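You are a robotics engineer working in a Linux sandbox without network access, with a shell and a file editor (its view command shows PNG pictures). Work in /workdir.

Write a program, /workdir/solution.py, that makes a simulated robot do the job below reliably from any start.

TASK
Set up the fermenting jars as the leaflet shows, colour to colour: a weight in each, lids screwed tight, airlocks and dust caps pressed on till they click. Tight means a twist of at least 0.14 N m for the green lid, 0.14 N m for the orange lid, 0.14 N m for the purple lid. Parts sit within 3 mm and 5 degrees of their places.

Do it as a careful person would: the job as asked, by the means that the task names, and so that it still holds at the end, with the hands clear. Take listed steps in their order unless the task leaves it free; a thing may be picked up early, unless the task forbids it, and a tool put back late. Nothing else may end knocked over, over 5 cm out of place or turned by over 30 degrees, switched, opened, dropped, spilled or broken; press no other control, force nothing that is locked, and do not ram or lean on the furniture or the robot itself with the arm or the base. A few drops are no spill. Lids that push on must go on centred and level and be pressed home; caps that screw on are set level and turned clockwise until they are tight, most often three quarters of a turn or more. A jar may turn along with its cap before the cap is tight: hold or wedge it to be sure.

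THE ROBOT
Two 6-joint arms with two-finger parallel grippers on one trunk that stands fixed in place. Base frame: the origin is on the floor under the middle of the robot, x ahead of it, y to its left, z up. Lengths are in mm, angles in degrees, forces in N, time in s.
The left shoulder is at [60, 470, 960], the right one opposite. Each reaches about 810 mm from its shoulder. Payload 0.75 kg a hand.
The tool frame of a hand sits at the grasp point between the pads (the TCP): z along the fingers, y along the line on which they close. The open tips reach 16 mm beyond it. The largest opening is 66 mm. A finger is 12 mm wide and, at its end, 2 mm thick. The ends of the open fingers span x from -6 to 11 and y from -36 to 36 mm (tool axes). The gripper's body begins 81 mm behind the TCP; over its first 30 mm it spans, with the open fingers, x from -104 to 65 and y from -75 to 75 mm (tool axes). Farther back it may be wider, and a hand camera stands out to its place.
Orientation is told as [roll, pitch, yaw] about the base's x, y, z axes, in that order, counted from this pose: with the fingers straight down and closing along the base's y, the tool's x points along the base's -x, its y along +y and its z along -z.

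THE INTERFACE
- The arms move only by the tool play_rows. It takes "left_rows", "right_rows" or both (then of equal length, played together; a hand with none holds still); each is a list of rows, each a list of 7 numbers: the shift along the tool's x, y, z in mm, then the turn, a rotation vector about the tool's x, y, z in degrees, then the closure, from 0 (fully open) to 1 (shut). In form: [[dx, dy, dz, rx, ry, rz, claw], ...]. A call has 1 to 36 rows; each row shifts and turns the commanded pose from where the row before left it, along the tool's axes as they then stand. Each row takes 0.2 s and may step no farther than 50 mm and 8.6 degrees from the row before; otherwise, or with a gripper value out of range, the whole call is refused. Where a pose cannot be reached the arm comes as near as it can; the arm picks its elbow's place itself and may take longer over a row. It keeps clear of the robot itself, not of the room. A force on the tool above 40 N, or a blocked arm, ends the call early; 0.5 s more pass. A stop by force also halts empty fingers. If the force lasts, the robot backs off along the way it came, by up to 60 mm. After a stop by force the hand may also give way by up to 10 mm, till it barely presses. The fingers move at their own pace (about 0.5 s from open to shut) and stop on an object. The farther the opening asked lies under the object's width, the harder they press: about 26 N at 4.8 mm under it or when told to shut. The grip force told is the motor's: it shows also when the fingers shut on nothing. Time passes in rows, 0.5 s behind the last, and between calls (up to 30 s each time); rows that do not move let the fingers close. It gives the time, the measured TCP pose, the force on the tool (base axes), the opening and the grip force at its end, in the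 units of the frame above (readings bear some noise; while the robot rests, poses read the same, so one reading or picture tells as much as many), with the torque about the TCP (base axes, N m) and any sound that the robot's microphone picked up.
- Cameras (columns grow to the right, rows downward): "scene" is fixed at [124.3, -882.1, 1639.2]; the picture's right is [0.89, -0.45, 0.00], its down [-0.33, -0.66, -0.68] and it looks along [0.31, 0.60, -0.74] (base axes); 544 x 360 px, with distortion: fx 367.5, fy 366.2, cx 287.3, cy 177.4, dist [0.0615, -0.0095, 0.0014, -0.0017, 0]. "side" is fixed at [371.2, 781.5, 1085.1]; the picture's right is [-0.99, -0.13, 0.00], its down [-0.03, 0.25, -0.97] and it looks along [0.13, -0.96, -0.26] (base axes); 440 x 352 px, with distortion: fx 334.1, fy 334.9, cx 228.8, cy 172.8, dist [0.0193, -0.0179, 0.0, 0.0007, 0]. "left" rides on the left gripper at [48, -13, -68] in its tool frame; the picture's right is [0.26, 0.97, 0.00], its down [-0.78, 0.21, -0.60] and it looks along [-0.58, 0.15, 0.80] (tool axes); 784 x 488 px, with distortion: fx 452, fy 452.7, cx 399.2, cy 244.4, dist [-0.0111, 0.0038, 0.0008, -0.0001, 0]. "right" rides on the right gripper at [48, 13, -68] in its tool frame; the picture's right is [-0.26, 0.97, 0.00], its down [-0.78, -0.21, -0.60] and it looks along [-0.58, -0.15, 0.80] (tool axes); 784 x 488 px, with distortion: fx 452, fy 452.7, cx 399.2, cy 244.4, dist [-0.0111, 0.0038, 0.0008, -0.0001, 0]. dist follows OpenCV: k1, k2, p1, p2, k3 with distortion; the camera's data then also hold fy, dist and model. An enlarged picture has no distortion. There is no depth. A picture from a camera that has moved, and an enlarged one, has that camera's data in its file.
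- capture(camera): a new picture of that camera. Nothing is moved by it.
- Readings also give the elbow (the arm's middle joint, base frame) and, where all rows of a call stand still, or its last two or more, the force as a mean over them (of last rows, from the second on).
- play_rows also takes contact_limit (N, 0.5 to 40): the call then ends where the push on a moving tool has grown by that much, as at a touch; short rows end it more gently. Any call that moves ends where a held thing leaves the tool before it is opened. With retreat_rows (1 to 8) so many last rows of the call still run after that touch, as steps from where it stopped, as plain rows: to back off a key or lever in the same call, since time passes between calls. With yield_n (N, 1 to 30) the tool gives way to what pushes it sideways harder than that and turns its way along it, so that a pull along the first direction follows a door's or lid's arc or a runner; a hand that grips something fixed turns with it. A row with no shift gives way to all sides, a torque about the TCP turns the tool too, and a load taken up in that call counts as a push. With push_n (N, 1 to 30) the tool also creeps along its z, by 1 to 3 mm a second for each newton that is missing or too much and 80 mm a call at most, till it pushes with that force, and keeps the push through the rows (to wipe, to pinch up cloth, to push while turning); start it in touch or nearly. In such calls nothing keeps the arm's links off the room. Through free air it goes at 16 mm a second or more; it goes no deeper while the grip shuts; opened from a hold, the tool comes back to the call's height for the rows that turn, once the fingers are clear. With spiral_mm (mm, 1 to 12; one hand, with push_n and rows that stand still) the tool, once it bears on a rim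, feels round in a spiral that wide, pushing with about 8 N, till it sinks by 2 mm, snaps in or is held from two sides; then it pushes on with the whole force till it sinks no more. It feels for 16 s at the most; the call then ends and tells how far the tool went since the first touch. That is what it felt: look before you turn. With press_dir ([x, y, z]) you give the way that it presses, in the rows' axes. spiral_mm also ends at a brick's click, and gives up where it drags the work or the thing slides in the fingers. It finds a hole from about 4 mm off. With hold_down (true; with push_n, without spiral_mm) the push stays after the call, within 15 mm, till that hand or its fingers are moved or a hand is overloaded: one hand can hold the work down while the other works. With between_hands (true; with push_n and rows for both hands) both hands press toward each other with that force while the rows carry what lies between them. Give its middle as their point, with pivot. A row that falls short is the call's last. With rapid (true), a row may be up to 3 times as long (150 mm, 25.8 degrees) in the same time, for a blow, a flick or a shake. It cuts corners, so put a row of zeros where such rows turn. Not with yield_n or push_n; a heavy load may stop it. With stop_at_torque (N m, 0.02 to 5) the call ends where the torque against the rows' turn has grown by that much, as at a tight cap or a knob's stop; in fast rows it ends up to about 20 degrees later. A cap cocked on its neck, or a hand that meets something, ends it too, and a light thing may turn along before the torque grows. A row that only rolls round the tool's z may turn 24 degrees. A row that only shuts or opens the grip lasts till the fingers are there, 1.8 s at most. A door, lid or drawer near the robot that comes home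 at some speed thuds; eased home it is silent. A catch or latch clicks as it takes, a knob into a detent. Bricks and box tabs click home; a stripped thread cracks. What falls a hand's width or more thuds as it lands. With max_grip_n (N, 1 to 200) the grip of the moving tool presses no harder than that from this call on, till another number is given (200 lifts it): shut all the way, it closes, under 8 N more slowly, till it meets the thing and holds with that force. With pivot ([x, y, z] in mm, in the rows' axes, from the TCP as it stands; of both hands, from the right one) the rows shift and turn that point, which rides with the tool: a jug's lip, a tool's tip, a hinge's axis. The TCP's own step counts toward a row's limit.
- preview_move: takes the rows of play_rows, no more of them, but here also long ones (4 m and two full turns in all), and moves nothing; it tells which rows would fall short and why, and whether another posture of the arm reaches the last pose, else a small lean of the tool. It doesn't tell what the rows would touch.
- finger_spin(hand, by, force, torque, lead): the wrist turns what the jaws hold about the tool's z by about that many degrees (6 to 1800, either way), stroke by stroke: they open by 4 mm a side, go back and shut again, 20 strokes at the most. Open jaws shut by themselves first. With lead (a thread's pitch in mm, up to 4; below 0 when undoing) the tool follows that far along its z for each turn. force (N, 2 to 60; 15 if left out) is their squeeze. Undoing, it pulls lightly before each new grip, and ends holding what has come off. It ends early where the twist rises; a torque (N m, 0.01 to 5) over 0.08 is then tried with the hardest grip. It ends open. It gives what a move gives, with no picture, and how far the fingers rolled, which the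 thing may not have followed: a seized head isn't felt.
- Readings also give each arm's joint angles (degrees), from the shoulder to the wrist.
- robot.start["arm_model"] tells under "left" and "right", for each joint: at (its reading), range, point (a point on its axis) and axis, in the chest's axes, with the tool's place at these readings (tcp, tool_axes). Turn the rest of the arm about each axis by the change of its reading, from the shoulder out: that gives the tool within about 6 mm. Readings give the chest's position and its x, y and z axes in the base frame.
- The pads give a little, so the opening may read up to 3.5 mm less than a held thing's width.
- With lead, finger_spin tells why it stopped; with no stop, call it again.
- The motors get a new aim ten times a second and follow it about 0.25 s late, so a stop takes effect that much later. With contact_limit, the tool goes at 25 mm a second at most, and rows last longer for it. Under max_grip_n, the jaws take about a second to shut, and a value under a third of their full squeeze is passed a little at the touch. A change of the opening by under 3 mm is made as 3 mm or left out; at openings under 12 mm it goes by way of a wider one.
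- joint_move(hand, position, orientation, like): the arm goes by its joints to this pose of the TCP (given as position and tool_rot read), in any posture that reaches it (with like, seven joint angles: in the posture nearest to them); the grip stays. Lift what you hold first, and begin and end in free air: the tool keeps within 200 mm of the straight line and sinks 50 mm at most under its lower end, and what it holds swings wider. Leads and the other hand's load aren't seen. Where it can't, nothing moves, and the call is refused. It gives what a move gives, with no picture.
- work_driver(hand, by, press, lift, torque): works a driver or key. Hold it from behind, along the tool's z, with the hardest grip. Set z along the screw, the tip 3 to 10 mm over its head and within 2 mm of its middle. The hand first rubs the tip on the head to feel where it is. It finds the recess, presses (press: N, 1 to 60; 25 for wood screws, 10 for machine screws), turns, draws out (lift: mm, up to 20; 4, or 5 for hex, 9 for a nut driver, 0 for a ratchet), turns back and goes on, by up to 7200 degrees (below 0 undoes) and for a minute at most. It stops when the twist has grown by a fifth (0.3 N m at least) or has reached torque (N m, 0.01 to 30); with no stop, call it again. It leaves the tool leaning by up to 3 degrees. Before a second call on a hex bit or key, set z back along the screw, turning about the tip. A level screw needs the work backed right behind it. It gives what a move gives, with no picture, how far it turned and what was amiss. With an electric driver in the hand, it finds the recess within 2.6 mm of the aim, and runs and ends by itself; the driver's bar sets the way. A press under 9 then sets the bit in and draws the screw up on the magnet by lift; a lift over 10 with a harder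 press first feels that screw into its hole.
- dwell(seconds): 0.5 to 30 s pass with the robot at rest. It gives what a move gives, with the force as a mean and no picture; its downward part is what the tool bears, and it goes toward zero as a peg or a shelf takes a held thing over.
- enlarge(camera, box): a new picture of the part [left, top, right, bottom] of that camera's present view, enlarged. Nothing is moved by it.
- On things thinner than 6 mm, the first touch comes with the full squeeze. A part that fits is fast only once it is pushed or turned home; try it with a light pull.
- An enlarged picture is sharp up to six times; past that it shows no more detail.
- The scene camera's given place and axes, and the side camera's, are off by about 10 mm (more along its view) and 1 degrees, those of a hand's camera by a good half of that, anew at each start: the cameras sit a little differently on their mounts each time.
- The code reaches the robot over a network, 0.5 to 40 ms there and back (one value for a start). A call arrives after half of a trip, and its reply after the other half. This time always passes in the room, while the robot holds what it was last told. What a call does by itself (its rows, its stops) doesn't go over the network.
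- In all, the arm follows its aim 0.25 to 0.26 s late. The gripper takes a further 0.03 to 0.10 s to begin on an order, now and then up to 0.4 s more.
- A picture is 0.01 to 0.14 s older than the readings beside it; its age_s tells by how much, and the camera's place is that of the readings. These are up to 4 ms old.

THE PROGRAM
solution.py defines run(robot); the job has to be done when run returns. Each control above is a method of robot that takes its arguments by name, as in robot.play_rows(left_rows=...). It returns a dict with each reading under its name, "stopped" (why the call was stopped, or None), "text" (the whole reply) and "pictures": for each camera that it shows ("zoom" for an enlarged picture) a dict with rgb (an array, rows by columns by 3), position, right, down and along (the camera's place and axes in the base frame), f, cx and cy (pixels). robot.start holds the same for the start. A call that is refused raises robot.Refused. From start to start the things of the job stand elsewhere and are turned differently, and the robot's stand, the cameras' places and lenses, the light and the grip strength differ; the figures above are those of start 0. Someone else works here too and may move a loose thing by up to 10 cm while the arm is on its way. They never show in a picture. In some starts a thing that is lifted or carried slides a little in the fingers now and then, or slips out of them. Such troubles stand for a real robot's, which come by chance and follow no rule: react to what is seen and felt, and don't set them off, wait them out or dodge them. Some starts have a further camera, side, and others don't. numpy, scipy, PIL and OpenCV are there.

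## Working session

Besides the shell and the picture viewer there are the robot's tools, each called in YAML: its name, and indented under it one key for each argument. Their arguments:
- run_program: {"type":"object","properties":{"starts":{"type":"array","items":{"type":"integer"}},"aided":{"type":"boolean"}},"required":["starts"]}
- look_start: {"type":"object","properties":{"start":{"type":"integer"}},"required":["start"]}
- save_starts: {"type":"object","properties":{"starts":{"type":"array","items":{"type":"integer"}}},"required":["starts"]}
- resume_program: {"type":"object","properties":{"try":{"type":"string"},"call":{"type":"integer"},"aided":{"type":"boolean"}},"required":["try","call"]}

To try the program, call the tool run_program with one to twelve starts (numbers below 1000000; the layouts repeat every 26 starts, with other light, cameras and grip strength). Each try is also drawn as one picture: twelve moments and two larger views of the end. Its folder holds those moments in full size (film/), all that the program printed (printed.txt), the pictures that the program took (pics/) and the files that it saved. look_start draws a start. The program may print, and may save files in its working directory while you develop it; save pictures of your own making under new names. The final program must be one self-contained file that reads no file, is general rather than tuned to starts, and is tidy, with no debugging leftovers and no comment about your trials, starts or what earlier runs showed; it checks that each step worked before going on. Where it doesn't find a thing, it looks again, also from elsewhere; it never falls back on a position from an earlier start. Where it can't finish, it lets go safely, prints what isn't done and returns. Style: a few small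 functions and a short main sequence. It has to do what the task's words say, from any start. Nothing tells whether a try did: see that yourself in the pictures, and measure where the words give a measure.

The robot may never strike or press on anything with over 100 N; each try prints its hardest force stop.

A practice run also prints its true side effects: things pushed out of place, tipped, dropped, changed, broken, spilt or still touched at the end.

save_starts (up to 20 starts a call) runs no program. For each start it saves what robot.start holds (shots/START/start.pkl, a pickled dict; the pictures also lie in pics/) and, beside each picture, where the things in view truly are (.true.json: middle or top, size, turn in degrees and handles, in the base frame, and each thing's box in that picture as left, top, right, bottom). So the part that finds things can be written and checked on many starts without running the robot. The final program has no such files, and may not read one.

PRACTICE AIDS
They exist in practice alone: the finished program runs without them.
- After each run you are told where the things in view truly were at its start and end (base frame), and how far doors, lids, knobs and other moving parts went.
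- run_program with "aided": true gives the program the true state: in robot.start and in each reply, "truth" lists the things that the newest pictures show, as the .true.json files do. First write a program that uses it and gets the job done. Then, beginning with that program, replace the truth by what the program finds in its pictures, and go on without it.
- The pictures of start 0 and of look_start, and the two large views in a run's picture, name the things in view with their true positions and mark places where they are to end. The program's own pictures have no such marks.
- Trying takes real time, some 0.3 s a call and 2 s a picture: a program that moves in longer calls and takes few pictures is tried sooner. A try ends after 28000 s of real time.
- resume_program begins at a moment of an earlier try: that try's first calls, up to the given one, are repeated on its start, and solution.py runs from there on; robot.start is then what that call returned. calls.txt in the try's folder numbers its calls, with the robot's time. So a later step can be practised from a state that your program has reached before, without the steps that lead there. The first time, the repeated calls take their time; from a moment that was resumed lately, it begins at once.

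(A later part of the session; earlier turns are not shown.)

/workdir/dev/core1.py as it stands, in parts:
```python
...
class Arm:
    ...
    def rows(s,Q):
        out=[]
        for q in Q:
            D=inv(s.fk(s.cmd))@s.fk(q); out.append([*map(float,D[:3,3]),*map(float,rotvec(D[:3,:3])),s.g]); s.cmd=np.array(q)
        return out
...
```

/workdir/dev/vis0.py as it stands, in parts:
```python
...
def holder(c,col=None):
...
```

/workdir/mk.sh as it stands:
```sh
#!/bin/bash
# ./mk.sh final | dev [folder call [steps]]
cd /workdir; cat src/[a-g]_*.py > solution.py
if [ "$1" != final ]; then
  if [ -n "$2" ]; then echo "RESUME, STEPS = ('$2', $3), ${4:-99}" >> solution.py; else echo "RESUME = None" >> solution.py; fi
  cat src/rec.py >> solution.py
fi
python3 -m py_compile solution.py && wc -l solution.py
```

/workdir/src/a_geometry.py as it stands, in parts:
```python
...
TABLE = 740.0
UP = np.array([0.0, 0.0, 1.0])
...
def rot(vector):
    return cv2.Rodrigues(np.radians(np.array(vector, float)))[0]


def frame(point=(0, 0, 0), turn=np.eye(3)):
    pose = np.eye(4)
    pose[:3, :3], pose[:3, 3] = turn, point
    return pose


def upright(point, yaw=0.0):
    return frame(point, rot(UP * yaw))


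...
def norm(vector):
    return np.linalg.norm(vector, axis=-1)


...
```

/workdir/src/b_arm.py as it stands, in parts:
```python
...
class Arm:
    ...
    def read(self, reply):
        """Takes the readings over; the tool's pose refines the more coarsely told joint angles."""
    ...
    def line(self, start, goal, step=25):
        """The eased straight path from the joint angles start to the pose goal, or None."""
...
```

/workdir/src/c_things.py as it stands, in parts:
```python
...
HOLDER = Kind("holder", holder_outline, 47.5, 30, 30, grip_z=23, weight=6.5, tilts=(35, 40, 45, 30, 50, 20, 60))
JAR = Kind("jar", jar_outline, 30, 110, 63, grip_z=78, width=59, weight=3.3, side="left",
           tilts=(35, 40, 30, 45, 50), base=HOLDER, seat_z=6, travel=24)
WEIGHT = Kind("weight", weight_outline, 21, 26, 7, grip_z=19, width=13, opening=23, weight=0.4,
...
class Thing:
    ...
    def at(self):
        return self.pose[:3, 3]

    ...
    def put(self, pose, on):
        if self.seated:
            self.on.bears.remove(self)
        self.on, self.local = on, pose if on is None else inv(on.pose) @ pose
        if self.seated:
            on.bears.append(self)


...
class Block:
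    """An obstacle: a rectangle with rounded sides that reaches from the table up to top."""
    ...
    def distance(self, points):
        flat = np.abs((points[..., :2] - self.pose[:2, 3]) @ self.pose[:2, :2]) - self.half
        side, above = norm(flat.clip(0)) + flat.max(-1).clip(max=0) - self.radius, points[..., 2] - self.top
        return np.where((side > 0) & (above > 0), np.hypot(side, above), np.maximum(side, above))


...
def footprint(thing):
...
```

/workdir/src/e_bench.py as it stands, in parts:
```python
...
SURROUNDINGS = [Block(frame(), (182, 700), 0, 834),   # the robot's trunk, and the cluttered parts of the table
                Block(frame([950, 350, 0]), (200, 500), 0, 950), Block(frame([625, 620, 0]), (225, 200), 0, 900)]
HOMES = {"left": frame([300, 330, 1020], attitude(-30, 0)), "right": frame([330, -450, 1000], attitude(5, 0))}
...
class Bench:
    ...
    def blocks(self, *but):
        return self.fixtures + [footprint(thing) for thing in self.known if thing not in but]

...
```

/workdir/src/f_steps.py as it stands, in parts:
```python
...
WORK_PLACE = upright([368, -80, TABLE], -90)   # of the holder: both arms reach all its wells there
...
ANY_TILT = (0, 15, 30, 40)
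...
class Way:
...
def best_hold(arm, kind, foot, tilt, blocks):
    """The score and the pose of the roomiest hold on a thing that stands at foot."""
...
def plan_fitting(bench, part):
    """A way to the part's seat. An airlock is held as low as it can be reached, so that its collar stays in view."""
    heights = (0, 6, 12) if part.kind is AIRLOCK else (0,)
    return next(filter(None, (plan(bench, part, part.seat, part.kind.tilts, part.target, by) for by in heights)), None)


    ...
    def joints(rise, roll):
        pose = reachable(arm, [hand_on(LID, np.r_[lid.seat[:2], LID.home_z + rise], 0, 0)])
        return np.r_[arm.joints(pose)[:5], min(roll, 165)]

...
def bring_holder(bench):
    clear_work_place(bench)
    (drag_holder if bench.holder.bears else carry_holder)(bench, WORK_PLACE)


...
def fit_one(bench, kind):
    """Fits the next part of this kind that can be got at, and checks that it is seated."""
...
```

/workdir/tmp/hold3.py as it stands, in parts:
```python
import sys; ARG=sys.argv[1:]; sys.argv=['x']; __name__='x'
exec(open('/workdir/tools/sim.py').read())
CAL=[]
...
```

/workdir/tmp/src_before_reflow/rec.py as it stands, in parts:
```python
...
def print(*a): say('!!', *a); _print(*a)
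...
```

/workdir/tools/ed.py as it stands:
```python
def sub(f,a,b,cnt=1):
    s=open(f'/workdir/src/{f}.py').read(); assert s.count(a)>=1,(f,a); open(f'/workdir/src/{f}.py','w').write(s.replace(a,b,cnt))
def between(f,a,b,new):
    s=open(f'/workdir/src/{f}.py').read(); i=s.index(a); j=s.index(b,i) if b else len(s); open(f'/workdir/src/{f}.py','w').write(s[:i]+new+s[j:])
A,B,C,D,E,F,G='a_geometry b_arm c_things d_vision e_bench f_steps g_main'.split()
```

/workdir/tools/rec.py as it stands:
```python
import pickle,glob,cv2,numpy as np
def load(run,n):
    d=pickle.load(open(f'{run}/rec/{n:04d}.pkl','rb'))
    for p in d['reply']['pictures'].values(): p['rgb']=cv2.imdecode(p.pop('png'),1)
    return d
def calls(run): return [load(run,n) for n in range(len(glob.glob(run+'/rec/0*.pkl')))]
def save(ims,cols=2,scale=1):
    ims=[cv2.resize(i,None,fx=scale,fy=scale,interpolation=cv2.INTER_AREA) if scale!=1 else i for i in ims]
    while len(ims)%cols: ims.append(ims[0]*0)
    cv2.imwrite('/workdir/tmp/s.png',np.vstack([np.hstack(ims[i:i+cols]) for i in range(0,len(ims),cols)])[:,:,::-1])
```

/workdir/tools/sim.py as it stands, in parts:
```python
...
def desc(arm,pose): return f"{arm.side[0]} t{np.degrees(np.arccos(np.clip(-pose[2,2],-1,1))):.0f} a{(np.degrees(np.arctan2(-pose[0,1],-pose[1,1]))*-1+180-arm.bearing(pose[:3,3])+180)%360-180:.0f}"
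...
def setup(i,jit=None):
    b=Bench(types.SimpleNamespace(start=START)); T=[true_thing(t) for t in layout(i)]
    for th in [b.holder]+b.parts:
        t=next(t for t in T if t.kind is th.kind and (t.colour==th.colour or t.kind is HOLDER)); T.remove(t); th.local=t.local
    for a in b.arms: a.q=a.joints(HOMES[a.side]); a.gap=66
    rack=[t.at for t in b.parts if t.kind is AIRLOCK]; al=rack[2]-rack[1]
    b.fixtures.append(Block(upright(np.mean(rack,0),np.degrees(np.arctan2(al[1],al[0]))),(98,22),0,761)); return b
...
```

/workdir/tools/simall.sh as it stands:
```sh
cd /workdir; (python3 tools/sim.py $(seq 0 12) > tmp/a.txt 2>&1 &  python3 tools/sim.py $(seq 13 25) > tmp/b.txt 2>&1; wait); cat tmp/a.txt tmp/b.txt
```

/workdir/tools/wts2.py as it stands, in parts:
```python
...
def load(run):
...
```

```bash
cd /workdir && cat > tmp/drift2.py <<'EOF'
import pickle,numpy as np
np.set_printoptions(precision=1,suppress=True,linewidth=200)
ALL=pickle.load(open('/workdir/tmp/drift.pkl','rb')); rows=[]
R=lambda a:np.array([[np.cos(np.radians(a)),-np.sin(np.radians(a))],[np.sin(np.radians(a)),np.cos(np.radians(a))]])
for name,S,seq in ALL:
    for k in ('cabbage','carrot','beetroot'):
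        s=[x for x in seq if x[1]==k]
        on=[i for i,x in enumerate(s) if x[5]]
        if not on or on[0]==0: continue
        a,b=s[on[0]-1],s[on[0]]; c=[x for x in s if x[5] and abs(x[3][0]-b[3][0])<6 and abs(x[3][1]-b[3][1])<8][-1]; d=s[-1]
        if d[3][0]<450: continue
        turn=(b[4]-a[4]+180)%360-180
        rows.append((name,k,a[2],b[2],c[2],d[2],turn,b[3]-a[3],R(turn)@a[2]))
def st(t,D): D=np.array(D); print(t,'mean',D.mean(0).round(2),'sd',D.std(0).round(2),'n>=2',(np.hypot(*D.T)>=2).sum(),'n>2.5',(np.hypot(*D.T)>2.5).sum(),'of',len(D))
st('lid phase',[r[3]-r[2] for r in rows]); st('lid phase (turned with jar)',[r[3]-r[8] for r in rows]); st('airlock+cap',[r[4]-r[3] for r in rows]); st('slide',[r[5]-r[4] for r in rows])
for k in ('cabbage','carrot','beetroot'): st(k+' lid',[r[3]-r[2] for r in rows if r[1]==k]); st(k+' slide',[r[5]-r[4] for r in rows if r[1]==k])
print('jar turn',np.percentile([r[6] for r in rows],[0,10,50,90,100])); st('jar shift',[r[7] for r in rows])
for r in rows:
    if np.hypot(*(r[3]-r[2]))>=2 or np.hypot(*(r[5]-r[4]))>=2: print(*r)
EOF
python3 tmp/drift2.py
```

```text
lid phase mean [0.  0.3] sd [0.8 1. ] n>=2 22 n>2.5 2 of 114
lid phase (turned with jar) mean [0.1 0.1] sd [0.7 0.7] n>=2 3 n>2.5 0 of 114
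airlock+cap mean [0. 0.] sd [0.6 0.6] n>=2 0 n>2.5 0 of 114
slide mean [-0.2 -0. ] sd [0.6 0.7] n>=2 0 n>2.5 0 of 114
cabbage lid mean [-0.1  0.7] sd [0.9 1.2] n>=2 15 n>2.5 2 of 38
cabbage slide mean [ 0.1 -0.1] sd [0.7 0.7] n>=2 0 n>2.5 0 of 38
carrot lid mean [0.2 0.4] sd [0.8 0.9] n>=2 6 n>2.5 0 of 38
carrot slide mean [-0.2 -0.1] sd [0.6 0.7] n>=2 0 n>2.5 0 of 38
beetroot lid mean [-0.  -0.1] sd [0.7 0.7] n>=2 1 n>2.5 0 of 38
beetroot slide mean [-0.3  0.1] sd [0.6 0.7] n>=2 0 n>2.5 0 of 38
jar turn [-170.   -82.7  -32.5  -26.3  176. ]
jar shift mean [ 0.3 -0.8] sd [0.8 1. ] n>=2 36 n>2.5 5 of 114
025_start101 cabbage [ 1. -1.] [-1. -1.] [-2. -1.] [-2. -1.] -31.0 [ 0. -1.] [ 0.3 -1.4]
025_start78 cabbage [ 0. -2.] [0. 0.] [-1.  0.] [ 0. -1.] -70.0 [ 1. -1.] [-1.9 -0.7]
025_start82 carrot [ 0. -2.] [0. 0.] [0. 0.] [0. 0.] -30.0 [1. 1.] [-1.  -1.7]
025_start86 carrot [-1. -1.] [1. 0.] [ 1. -1.] [1. 0.] 165.0 [ 0. -2.] [1.2 0.7]
026_start106 carrot [ 0. -1.] [0. 1.] [-1.  0.] [-1.  0.] -34.0 [-1. -2.] [-0.6 -0.8]
026_start107 cabbage [ 0. -1.] [-1.  1.] [0. 1.] [-1.  0.] -119.0 [ 1. -2.] [-0.9  0.5]
026_start109 cabbage [ 0. -1.] [1. 1.] [0. 2.] [1. 2.] -170.0 [-1. -2.] [-0.2  1. ]
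026_start120 carrot [-1.  0.] [1. 0.] [1. 0.] [0. 1.] -113.0 [ 0. -1.] [0.4 0.9]
027_start131 cabbage [-1.  1.] [1. 1.] [0. 1.] [1. 1.] -63.0 [ 0. -2.] [0.4 1.3]
027_start132 cabbage [ 0. -1.] [-2.  1.] [-2.  0.] [-2.  1.] -58.0 [1. 1.] [-0.8 -0.5]
027_start139 cabbage [ 0. -1.] [0. 1.] [0. 1.] [0. 0.] -101.0 [-1. -1.] [-1.   0.2]
027_start143 cabbage [-1. -1.] [-1.  1.] [-1.  0.] [-2.  1.] -71.0 [0. 0.] [-1.3  0.6]
027_start149 cabbage [ 0. -1.] [-1.  1.] [0. 1.] [0. 0.] -61.0 [ 1. -2.] [-0.9 -0.5]
028_start138 cabbage [ 0. -2.] [0. 1.] [0. 2.] [0. 1.] -93.0 [ 0. -2.] [-2.   0.1]
028_start138 carrot [ 0. -1.] [-1.  1.] [-1.  0.] [-2.  0.] -59.0 [0. 0.] [-0.9 -0.5]
028_start145 cabbage [1. 1.] [ 0. -1.] [ 1. -1.] [2. 0.] -167.0 [0. 0.] [-0.7 -1.2]
028_start147 cabbage [-1. -1.] [-2.  1.] [-3.  0.] [-2.  0.] -27.0 [ 0. -1.] [-1.3 -0.4]
028_start151 cabbage [ 0. -1.] [0. 1.] [0. 0.] [0. 0.] -82.0 [ 2. -2.] [-1.  -0.1]
028_start152 beetroot [0. 1.] [-2.  0.] [-1.  0.] [-1.  1.] 159.0 [0. 0.] [-0.4 -0.9]
028_start153 cabbage [0. 1.] [ 0. -1.] [ 1. -1.] [ 1. -1.] -60.0 [ 2. -1.] [0.9 0.5]
028_start153 carrot [-1.  0.] [-1.  2.] [-1.  1.] [-1.  2.] -61.0 [-1. -1.] [-0.5  0.9]
028_start154 cabbage [-1. -1.] [-1.  1.] [-1.  1.] [-1.  1.] -83.0 [ 1. -3.] [-1.1  0.9]
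```

```bash
cd /workdir && cat > tmp/moved.py <<'EOF'
import sys; ARG=sys.argv[1:]; sys.argv=['x']; __name__='x'
exec(open('/workdir/tools/sim.py').read())
mode=ARG[0]
if mode=='new':
    JAR.tilts+=(55,58,61,65); ANY_TILT+=(47,55,60)
B=[setup(i) for i in range(26)]
for idx in map(int,ARG[1:]):
    t0=time.time(); b=setup(0); b.fixtures.pop(); b.holder.put(WORK_PLACE,None); p=b.parts[idx]
    for o in b.parts[:idx]: o.put(upright(o.seat),o.target)
    for o in b.parts[idx+1:]: o.local=None
    cache={}; n=bad=park_=0; BAD=[]
    for bb in B:
        for r,a in product((60,100),range(0,360,45)):
            xy=bb.parts[idx].at[:2]+r*rot(UP*a)[0,:2]; key=tuple(np.round(xy/10)*10)
            if footprint(b.holder).distance(np.r_[key,TABLE])<p.kind.radius+5 or key[0]<270: continue
            if key not in cache:
                p.put(upright([*key,p.kind.rest_z]),None); blocks=b.blocks(p)
                d=min(norm(np.subtract(key,arm.shoulder[:2,3])) for arm in b.arms)
                cache[key]=0 if d<600 and key[0]>420 else 0 if plan_fitting(b,p) else 1 if any(best_hold(arm,p.kind,p.at,t,blocks)[1] is not None for arm in b.arms for t in ANY_TILT) else 2
                if cache[key]==2: BAD.append((int(key[0]),int(key[1]),int(d)))
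            n+=1; bad+=cache[key]==2; park_+=cache[key]==1
    print(mode,p,n,'park',park_,'bad',bad,sorted(BAD,key=lambda b:b[2])[:9],round(time.time()-t0),'s',flush=True)
EOF
(OMP_NUM_THREADS=1 timeout 280 python3 tmp/moved.py old 0 1 2 3 4 5 6 7 8 12 13 14 > tmp/a.txt 2>&1 & OMP_NUM_THREADS=1 timeout 280 python3 tmp/moved.py new 0 1 2 6 7 8 > tmp/b.txt 2>&1; wait); cat tmp/a.txt tmp/b.txt; cat tools/other.py | head -20; timeout 100 python3 tools/other.py | tail -30
```

```text
old purple jar 413 park 0 bad 10 [(740, 170, 743), (670, 10, 764), (730, 100, 765), (710, 60, 768), (670, 0, 770), (680, 10, 772), (680, -10, 772), (770, 100, 800), (740, 30, 809)] 5 s
old orange jar 416 park 0 bad 69 [(740, 270, 708), (750, 290, 713), (740, 250, 714), (750, 260, 721), (750, 250, 724), (740, 220, 724), (760, 280, 725), (750, 240, 727), (760, 260, 730)] 21 s
old green jar 416 park 0 bad 17 [(660, 430, 601), (660, 390, 605), (670, 400, 614), (700, 390, 644), (730, 400, 673), (740, 300, 700), (750, 300, 710), (760, 330, 713), (740, 230, 721)] 10 s
old weight for the green jar 220 park 55 bad 0 [] 5 s
old weight for the orange jar 247 park 33 bad 0 [] 4 s
old weight for the purple jar 286 park 4 bad 0 [] 2 s
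old green lid 411 park 0 bad 0 [] 33 s
old orange lid 416 park 0 bad 0 [] 11 s
old purple lid 303 park 0 bad 0 [] 34 s
old purple dust cap 326 park 4 bad 3 [(450, -10, 603), (440, 0, 604)] 79 s
old orange dust cap 245 park 0 bad 9 [(290, -90, 444), (290, -70, 461), (290, 10, 514), (450, 10, 603), (440, 0, 604)] 38 s
old green dust cap 365 park 0 bad 0 [] 27 s
new purple jar 413 park 0 bad 6 [(740, 170, 743), (730, 100, 765), (680, 10, 772), (680, -10, 772), (770, 100, 800), (740, 30, 809)] 6 s
new orange jar 416 park 0 bad 66 [(740, 270, 708), (750, 290, 713), (740, 250, 714), (750, 260, 721), (750, 250, 724), (740, 220, 724), (760, 280, 725), (750, 240, 727), (760, 260, 730)] 36 s
new green jar 416 park 0 bad 17 [(660, 430, 601), (660, 390, 605), (670, 400, 614), (700, 390, 644), (730, 400, 673), (740, 300, 700), (750, 300, 710), (760, 330, 713), (740, 230, 721)] 18 s
new green lid 411 park 0 bad 0 [] 28 s
new orange lid 416 park 0 bad 0 [] 16 s
new purple lid 303 park 0 bad 0 [] 34 s
# moves by the other person: jumps of things that no hand is near. other.py GLOB
import sys,glob,pickle,numpy as np
for run in sorted(glob.glob(f'/workdir/runs/{sys.argv[1]}_*')):
    last={}; out=[]; near={}
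    for f in sorted(glob.glob(run+'/rec/0*.pkl')):
        c=pickle.load(open(f,'rb')); r=c['reply']; n=int(f[-8:-4])
        if 'left_position' not in r: continue
        H=[np.array(r[s+'_position']) for s in ('left','right')]; T=r.get('truth') or []
        W=[t for t in T if 'weight' in t['name']]
        for k,(m,p) in last.items():
            if min(np.linalg.norm(h-p) for h in H)<(170 if 'holder' in k else 45) and max(r['left_grasp_force'],r['right_grasp_force'])>10: near[k]=1
        for t in T:
            p=np.array(t['centre'],float); k=t['name']
            if 'weight' in k:
                if len(W)==3: k+=str([id(w) for w in W].index(id(t)))
                else: continue
            if k in last and np.linalg.norm(p-last[k][1])>15 and not near.get(k) and n<470: out.append(f"#{last[k][0]}-{n} t{r['time']:.0f} {k} {np.round(p-last[k][1])[:2]} hand {min(np.linalg.norm(h-last[k][1]) for h in H):.0f}")
            last[k]=(n,p)
    print(run.split('/')[-1],'; '.join(out[:2]))
Traceback (most recent call last):
  File "/workdir/tools/other.py", line 3, in <module>
    for run in sorted(glob.glob(f'/workdir/runs/{sys.argv[1]}_*')):
                                                 ~~~~~~~~^^^
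IndexError: list index out of range
```

```bash
cd /workdir && (timeout 200 python3 tools/other.py '02[3-6]' > tmp/a.txt & timeout 200 python3 tools/other.py '02[78]' > tmp/b.txt; wait); cat tmp/a.txt tmp/b.txt | awk 'NF>1' | cut -c1-190; cat > tmp/clut.py <<'EOF'
import json,cv2,numpy as np
ims=[]
for i in (0,8,10,15):
    f=f'/workdir/shots/{i}/pics/000_scene'; im=cv2.resize(cv2.imread(f+'.png'),None,fx=3,fy=3,interpolation=cv2.INTER_CUBIC); d=json.load(open(f+'.json'))
    R=np.array([d['right'],d['down'],d['along']]); K=np.array([[d['f'],0,d['cx']],[0,d['fy'],d['cy']],[0,0,1]])
    P=lambda p:tuple(np.int32((cv2.projectPoints((R@(np.array(p,float)-d['position']))[None],np.zeros(3),np.zeros(3),K,np.array(d['dist']))[0][0,0]+.5)*3).tolist())
    for x,c in ((750,(0,0,255)),(800,(0,255,255)),(850,(255,0,0))): cv2.line(im,P((x,-150,740)),P((x,500,740)),c,1,cv2.LINE_AA)
    cv2.line(im,P((400,420,740)),P((850,420,740)),(0,0,255),1,cv2.LINE_AA)
    c=P((720,180,760)); ims.append(im[max(0,c[1]-260):max(0,c[1]-260)+440,c[0]-350:c[0]+350])
cv2.imwrite('/workdir/tmp/s.png',np.vstack([np.hstack(ims[:2]),np.hstack(ims[2:])]))
EOF
python3 tmp/clut.py
```

```text
024_start60 #54-55 t120 pickle weight1 [-57. -73.] hand 88
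024_start63 #128-130 t252 beetroot jar [41. 40.] hand 92
024_start65 #69-70 t138 purple lid [-54.  69.] hand 47
024_start69 #103-104 t196 jar holder [-12. -27.] hand 87
024_start76 #108-109 t203 green dust cap [ 5. 90.] hand 114
025_start103 #70-71 t141 pickle weight1 [-90.  31.] hand 44
025_start78 #193-195 t359 cabbage jar [41. 42.] hand 88
025_start80 #51-53 t115 purple dust cap [47. 84.] hand 43
025_start82 #69-70 t140 purple lid [-47.  27.] hand 48
025_start94 #101-102 t194 orange dust cap [77. 14.] hand 43
025_start96 #101-102 t195 purple lid [-60.  -7.] hand 47
026_start114 #110-111 t214 purple lid [-38. -45.] hand 193
026_start123 #141-142 t268 purple dust cap [-48.  31.] hand 174
027_start132 #120-122 t232 beetroot jar [-47.  23.] hand 84
027_start135 #161-162 t300 purple dust cap [-13. -22.] hand 216
027_start137 #200-201 t354 green dust cap [17. 66.] hand 189; #200-201 t354 purple dust cap [-88. -16.] hand 158
027_start141 #123-124 t229 jar holder [ 7. 60.] hand 89; #177-178 t333 pickle weight1 [ 30. -38.] hand 168
027_start149 #141-142 t268 purple dust cap [-188.   22.] hand 170; #227-229 t432 carrot jar [-10.  73.] hand 133
028_start148 #54-55 t114 pickle weight1 [-45.  67.] hand 48
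```

View /workdir/tmp/s.png

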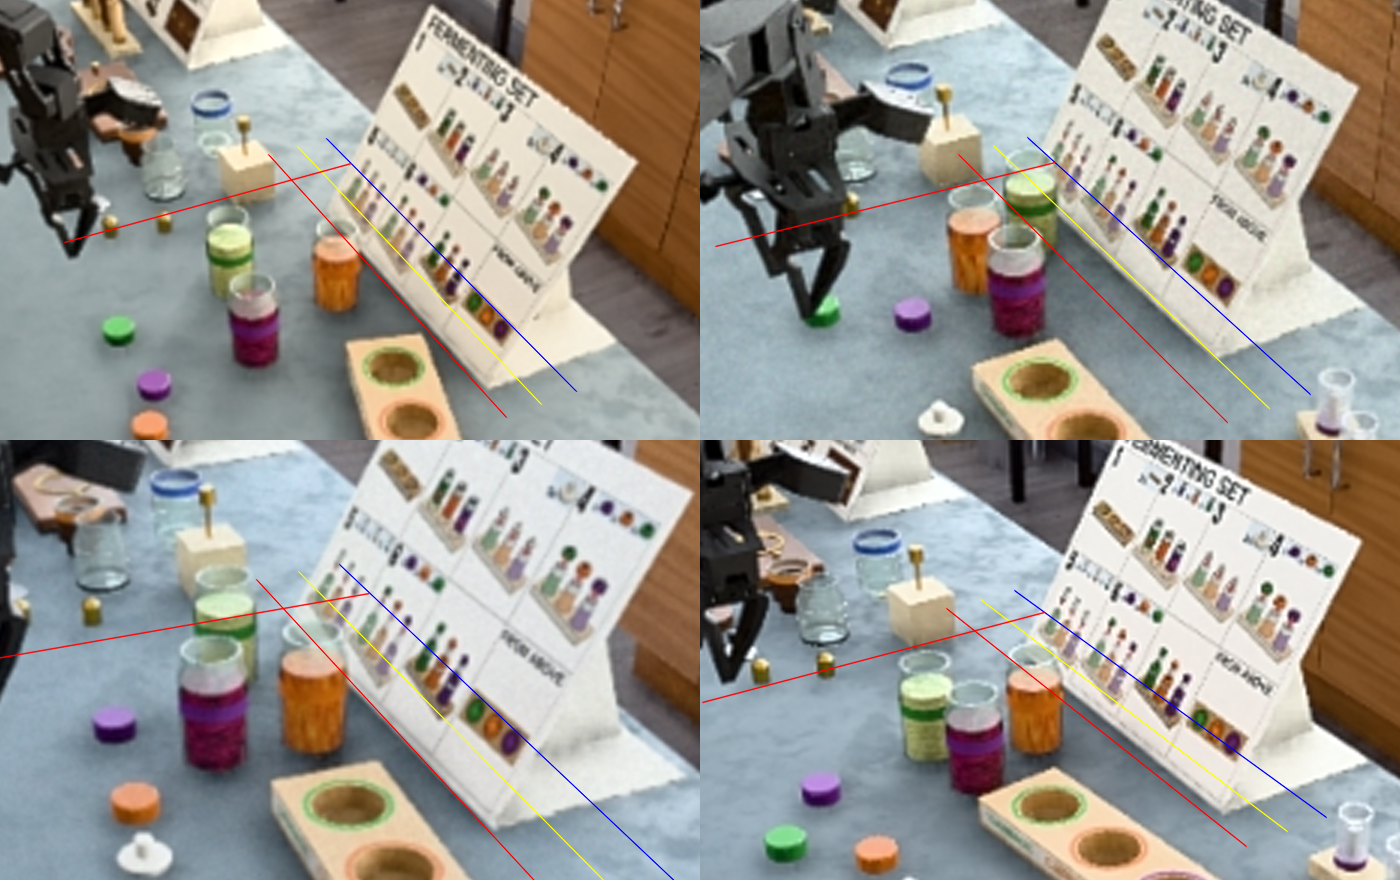

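```bash
cd /workdir && cp -r src bak/src_045 && python3 - <<'EOF'
import sys; sys.path.insert(0,'tools')
from ed import *
sub(C,"tilts=(35, 40, 30, 45, 50), base=HOLDER","tilts=(35, 40, 30, 45, 50, 54, 57, 60, 63, 66), base=HOLDER")
sub(E,"Block(frame([950, 350, 0]), (200, 500), 0, 950)","Block(frame([975, 350, 0]), (200, 500), 0, 950)")
EOF
cat > tmp/s268.py <<'EOF'
import sys; sys.argv=['x']; __name__='x'
exec(open('/workdir/tools/sim.py').read())
for idx,xy in ((0,(674,18)),(0,(679,18)),(0,(683,14)),(1,(750,250)),(1,(760,200)),(1,(745,120)),(2,(750,300))):
    b=setup(8); bring_holder(b); p=b.parts[idx]
    for o in b.parts[:idx]: fit_one(b,JAR)
    p.put(upright([*xy,TABLE]),None); way=plan_fitting(b,p); print(p,xy,way and (desc(way.arm,way.take),desc(way.arm,way.put),way.arm.joints(way.take).round(1),round(way.score,1)),end=' ')
    try:
        for o in b.parts[idx:3]: fit_one(b,JAR)
        print('ok')
    except Trouble as t: print('FAIL',t)
EOF
(OMP_NUM_THREADS=1 timeout 200 python3 tmp/moved.py old 0 1 2 > tmp/a.txt 2>&1 & OMP_NUM_THREADS=1 timeout 200 python3 tmp/s268.py > tmp/b.txt 2>&1; wait); cat tmp/a.txt tmp/b.txt;  timeout 400 bash tools/simall.sh 2>&1 | cut -c1-10 | tr '\n' ';'
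```

```text
old purple jar 413 park 0 bad 4 [(680, 10, 772), (680, -10, 772), (770, 100, 800), (740, 30, 809)] 6 s
old orange jar 416 park 0 bad 35 [(770, 200, 759), (780, 220, 762), (770, 180, 766), (780, 190, 772), (760, 140, 773), (750, 120, 773), (790, 210, 774), (780, 180, 776), (750, 110, 778)] 26 s
old green jar 416 park 0 bad 9 [(660, 430, 601), (660, 390, 605), (670, 400, 614), (700, 390, 644), (730, 400, 673), (770, 230, 749), (780, 230, 758), (760, 150, 769), (790, 220, 771)] 14 s
purple jar (674, 18) ('l t54 a0', 'l t54 a-20', array([36.4, 68.9, 34.8,  0. , 22.3, -0. ]), np.float64(1.3)) ok
purple jar (679, 18) ('l t60 a10', 'l t60 a-20', array([ 39.2,  69.2,  37.8, -40.3,  17.6,  45.6]), np.float64(-3.6)) ok
purple jar (683, 14) None FAIL there is no way to take the purple jar
orange jar (750, 250) None ok
orange jar (760, 200) None ok
orange jar (745, 120) None ok
green jar (750, 300) ('l t40 a10', 'l t40 a-30', array([ 16.2,  59.9,  45.7, -13.5,  35.9,  20.5]), 9.0) ok
0 ok 24s {;1 ok 22s {;2 ok 24s {;3 ok 21s {;4 ok 21s {;5 ok 22s {;6 ok 25s {;7 ok 24s {;8 ok 23s {;9 ok 20s {;10 ok 20s ;11 ok 27s ;12 ok 20s ;13 ok 25s ;14 ok 24s ;15 ok 28s ;16 ok 25s ;17 ok 20s ;18 ok 20s ;19 ok 25s ;20 ok 21s ;21 ok 26s ;22 ok 23s ;23 ok 21s ;24 ok 27s ;25 ok 24s ;
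```

```bash
cd /workdir && ./mk.sh final && cp solution.py bak/final_046.py && cp -r src bak/src_046 && awk 'length>120' solution.py | wc -l && wc -l solution.py && diff bak/final_045.py solution.py; python3 -c "import ast;ast.parse(open('solution.py').read())"
```

```text
1648 solution.py
0
1648 solution.py
477c477
<            tilts=(35, 40, 30, 45, 50), base=HOLDER, seat_z=6, travel=24)
---
>            tilts=(35, 40, 30, 45, 50, 54, 57, 60, 63, 66), base=HOLDER, seat_z=6, travel=24)
913c913
<                 Block(frame([950, 350, 0]), (200, 500), 0, 950), Block(frame([625, 620, 0]), (225, 200), 0, 900)]
---
>                 Block(frame([975, 350, 0]), (200, 500), 0, 950), Block(frame([625, 620, 0]), (225, 200), 0, 900)]
```

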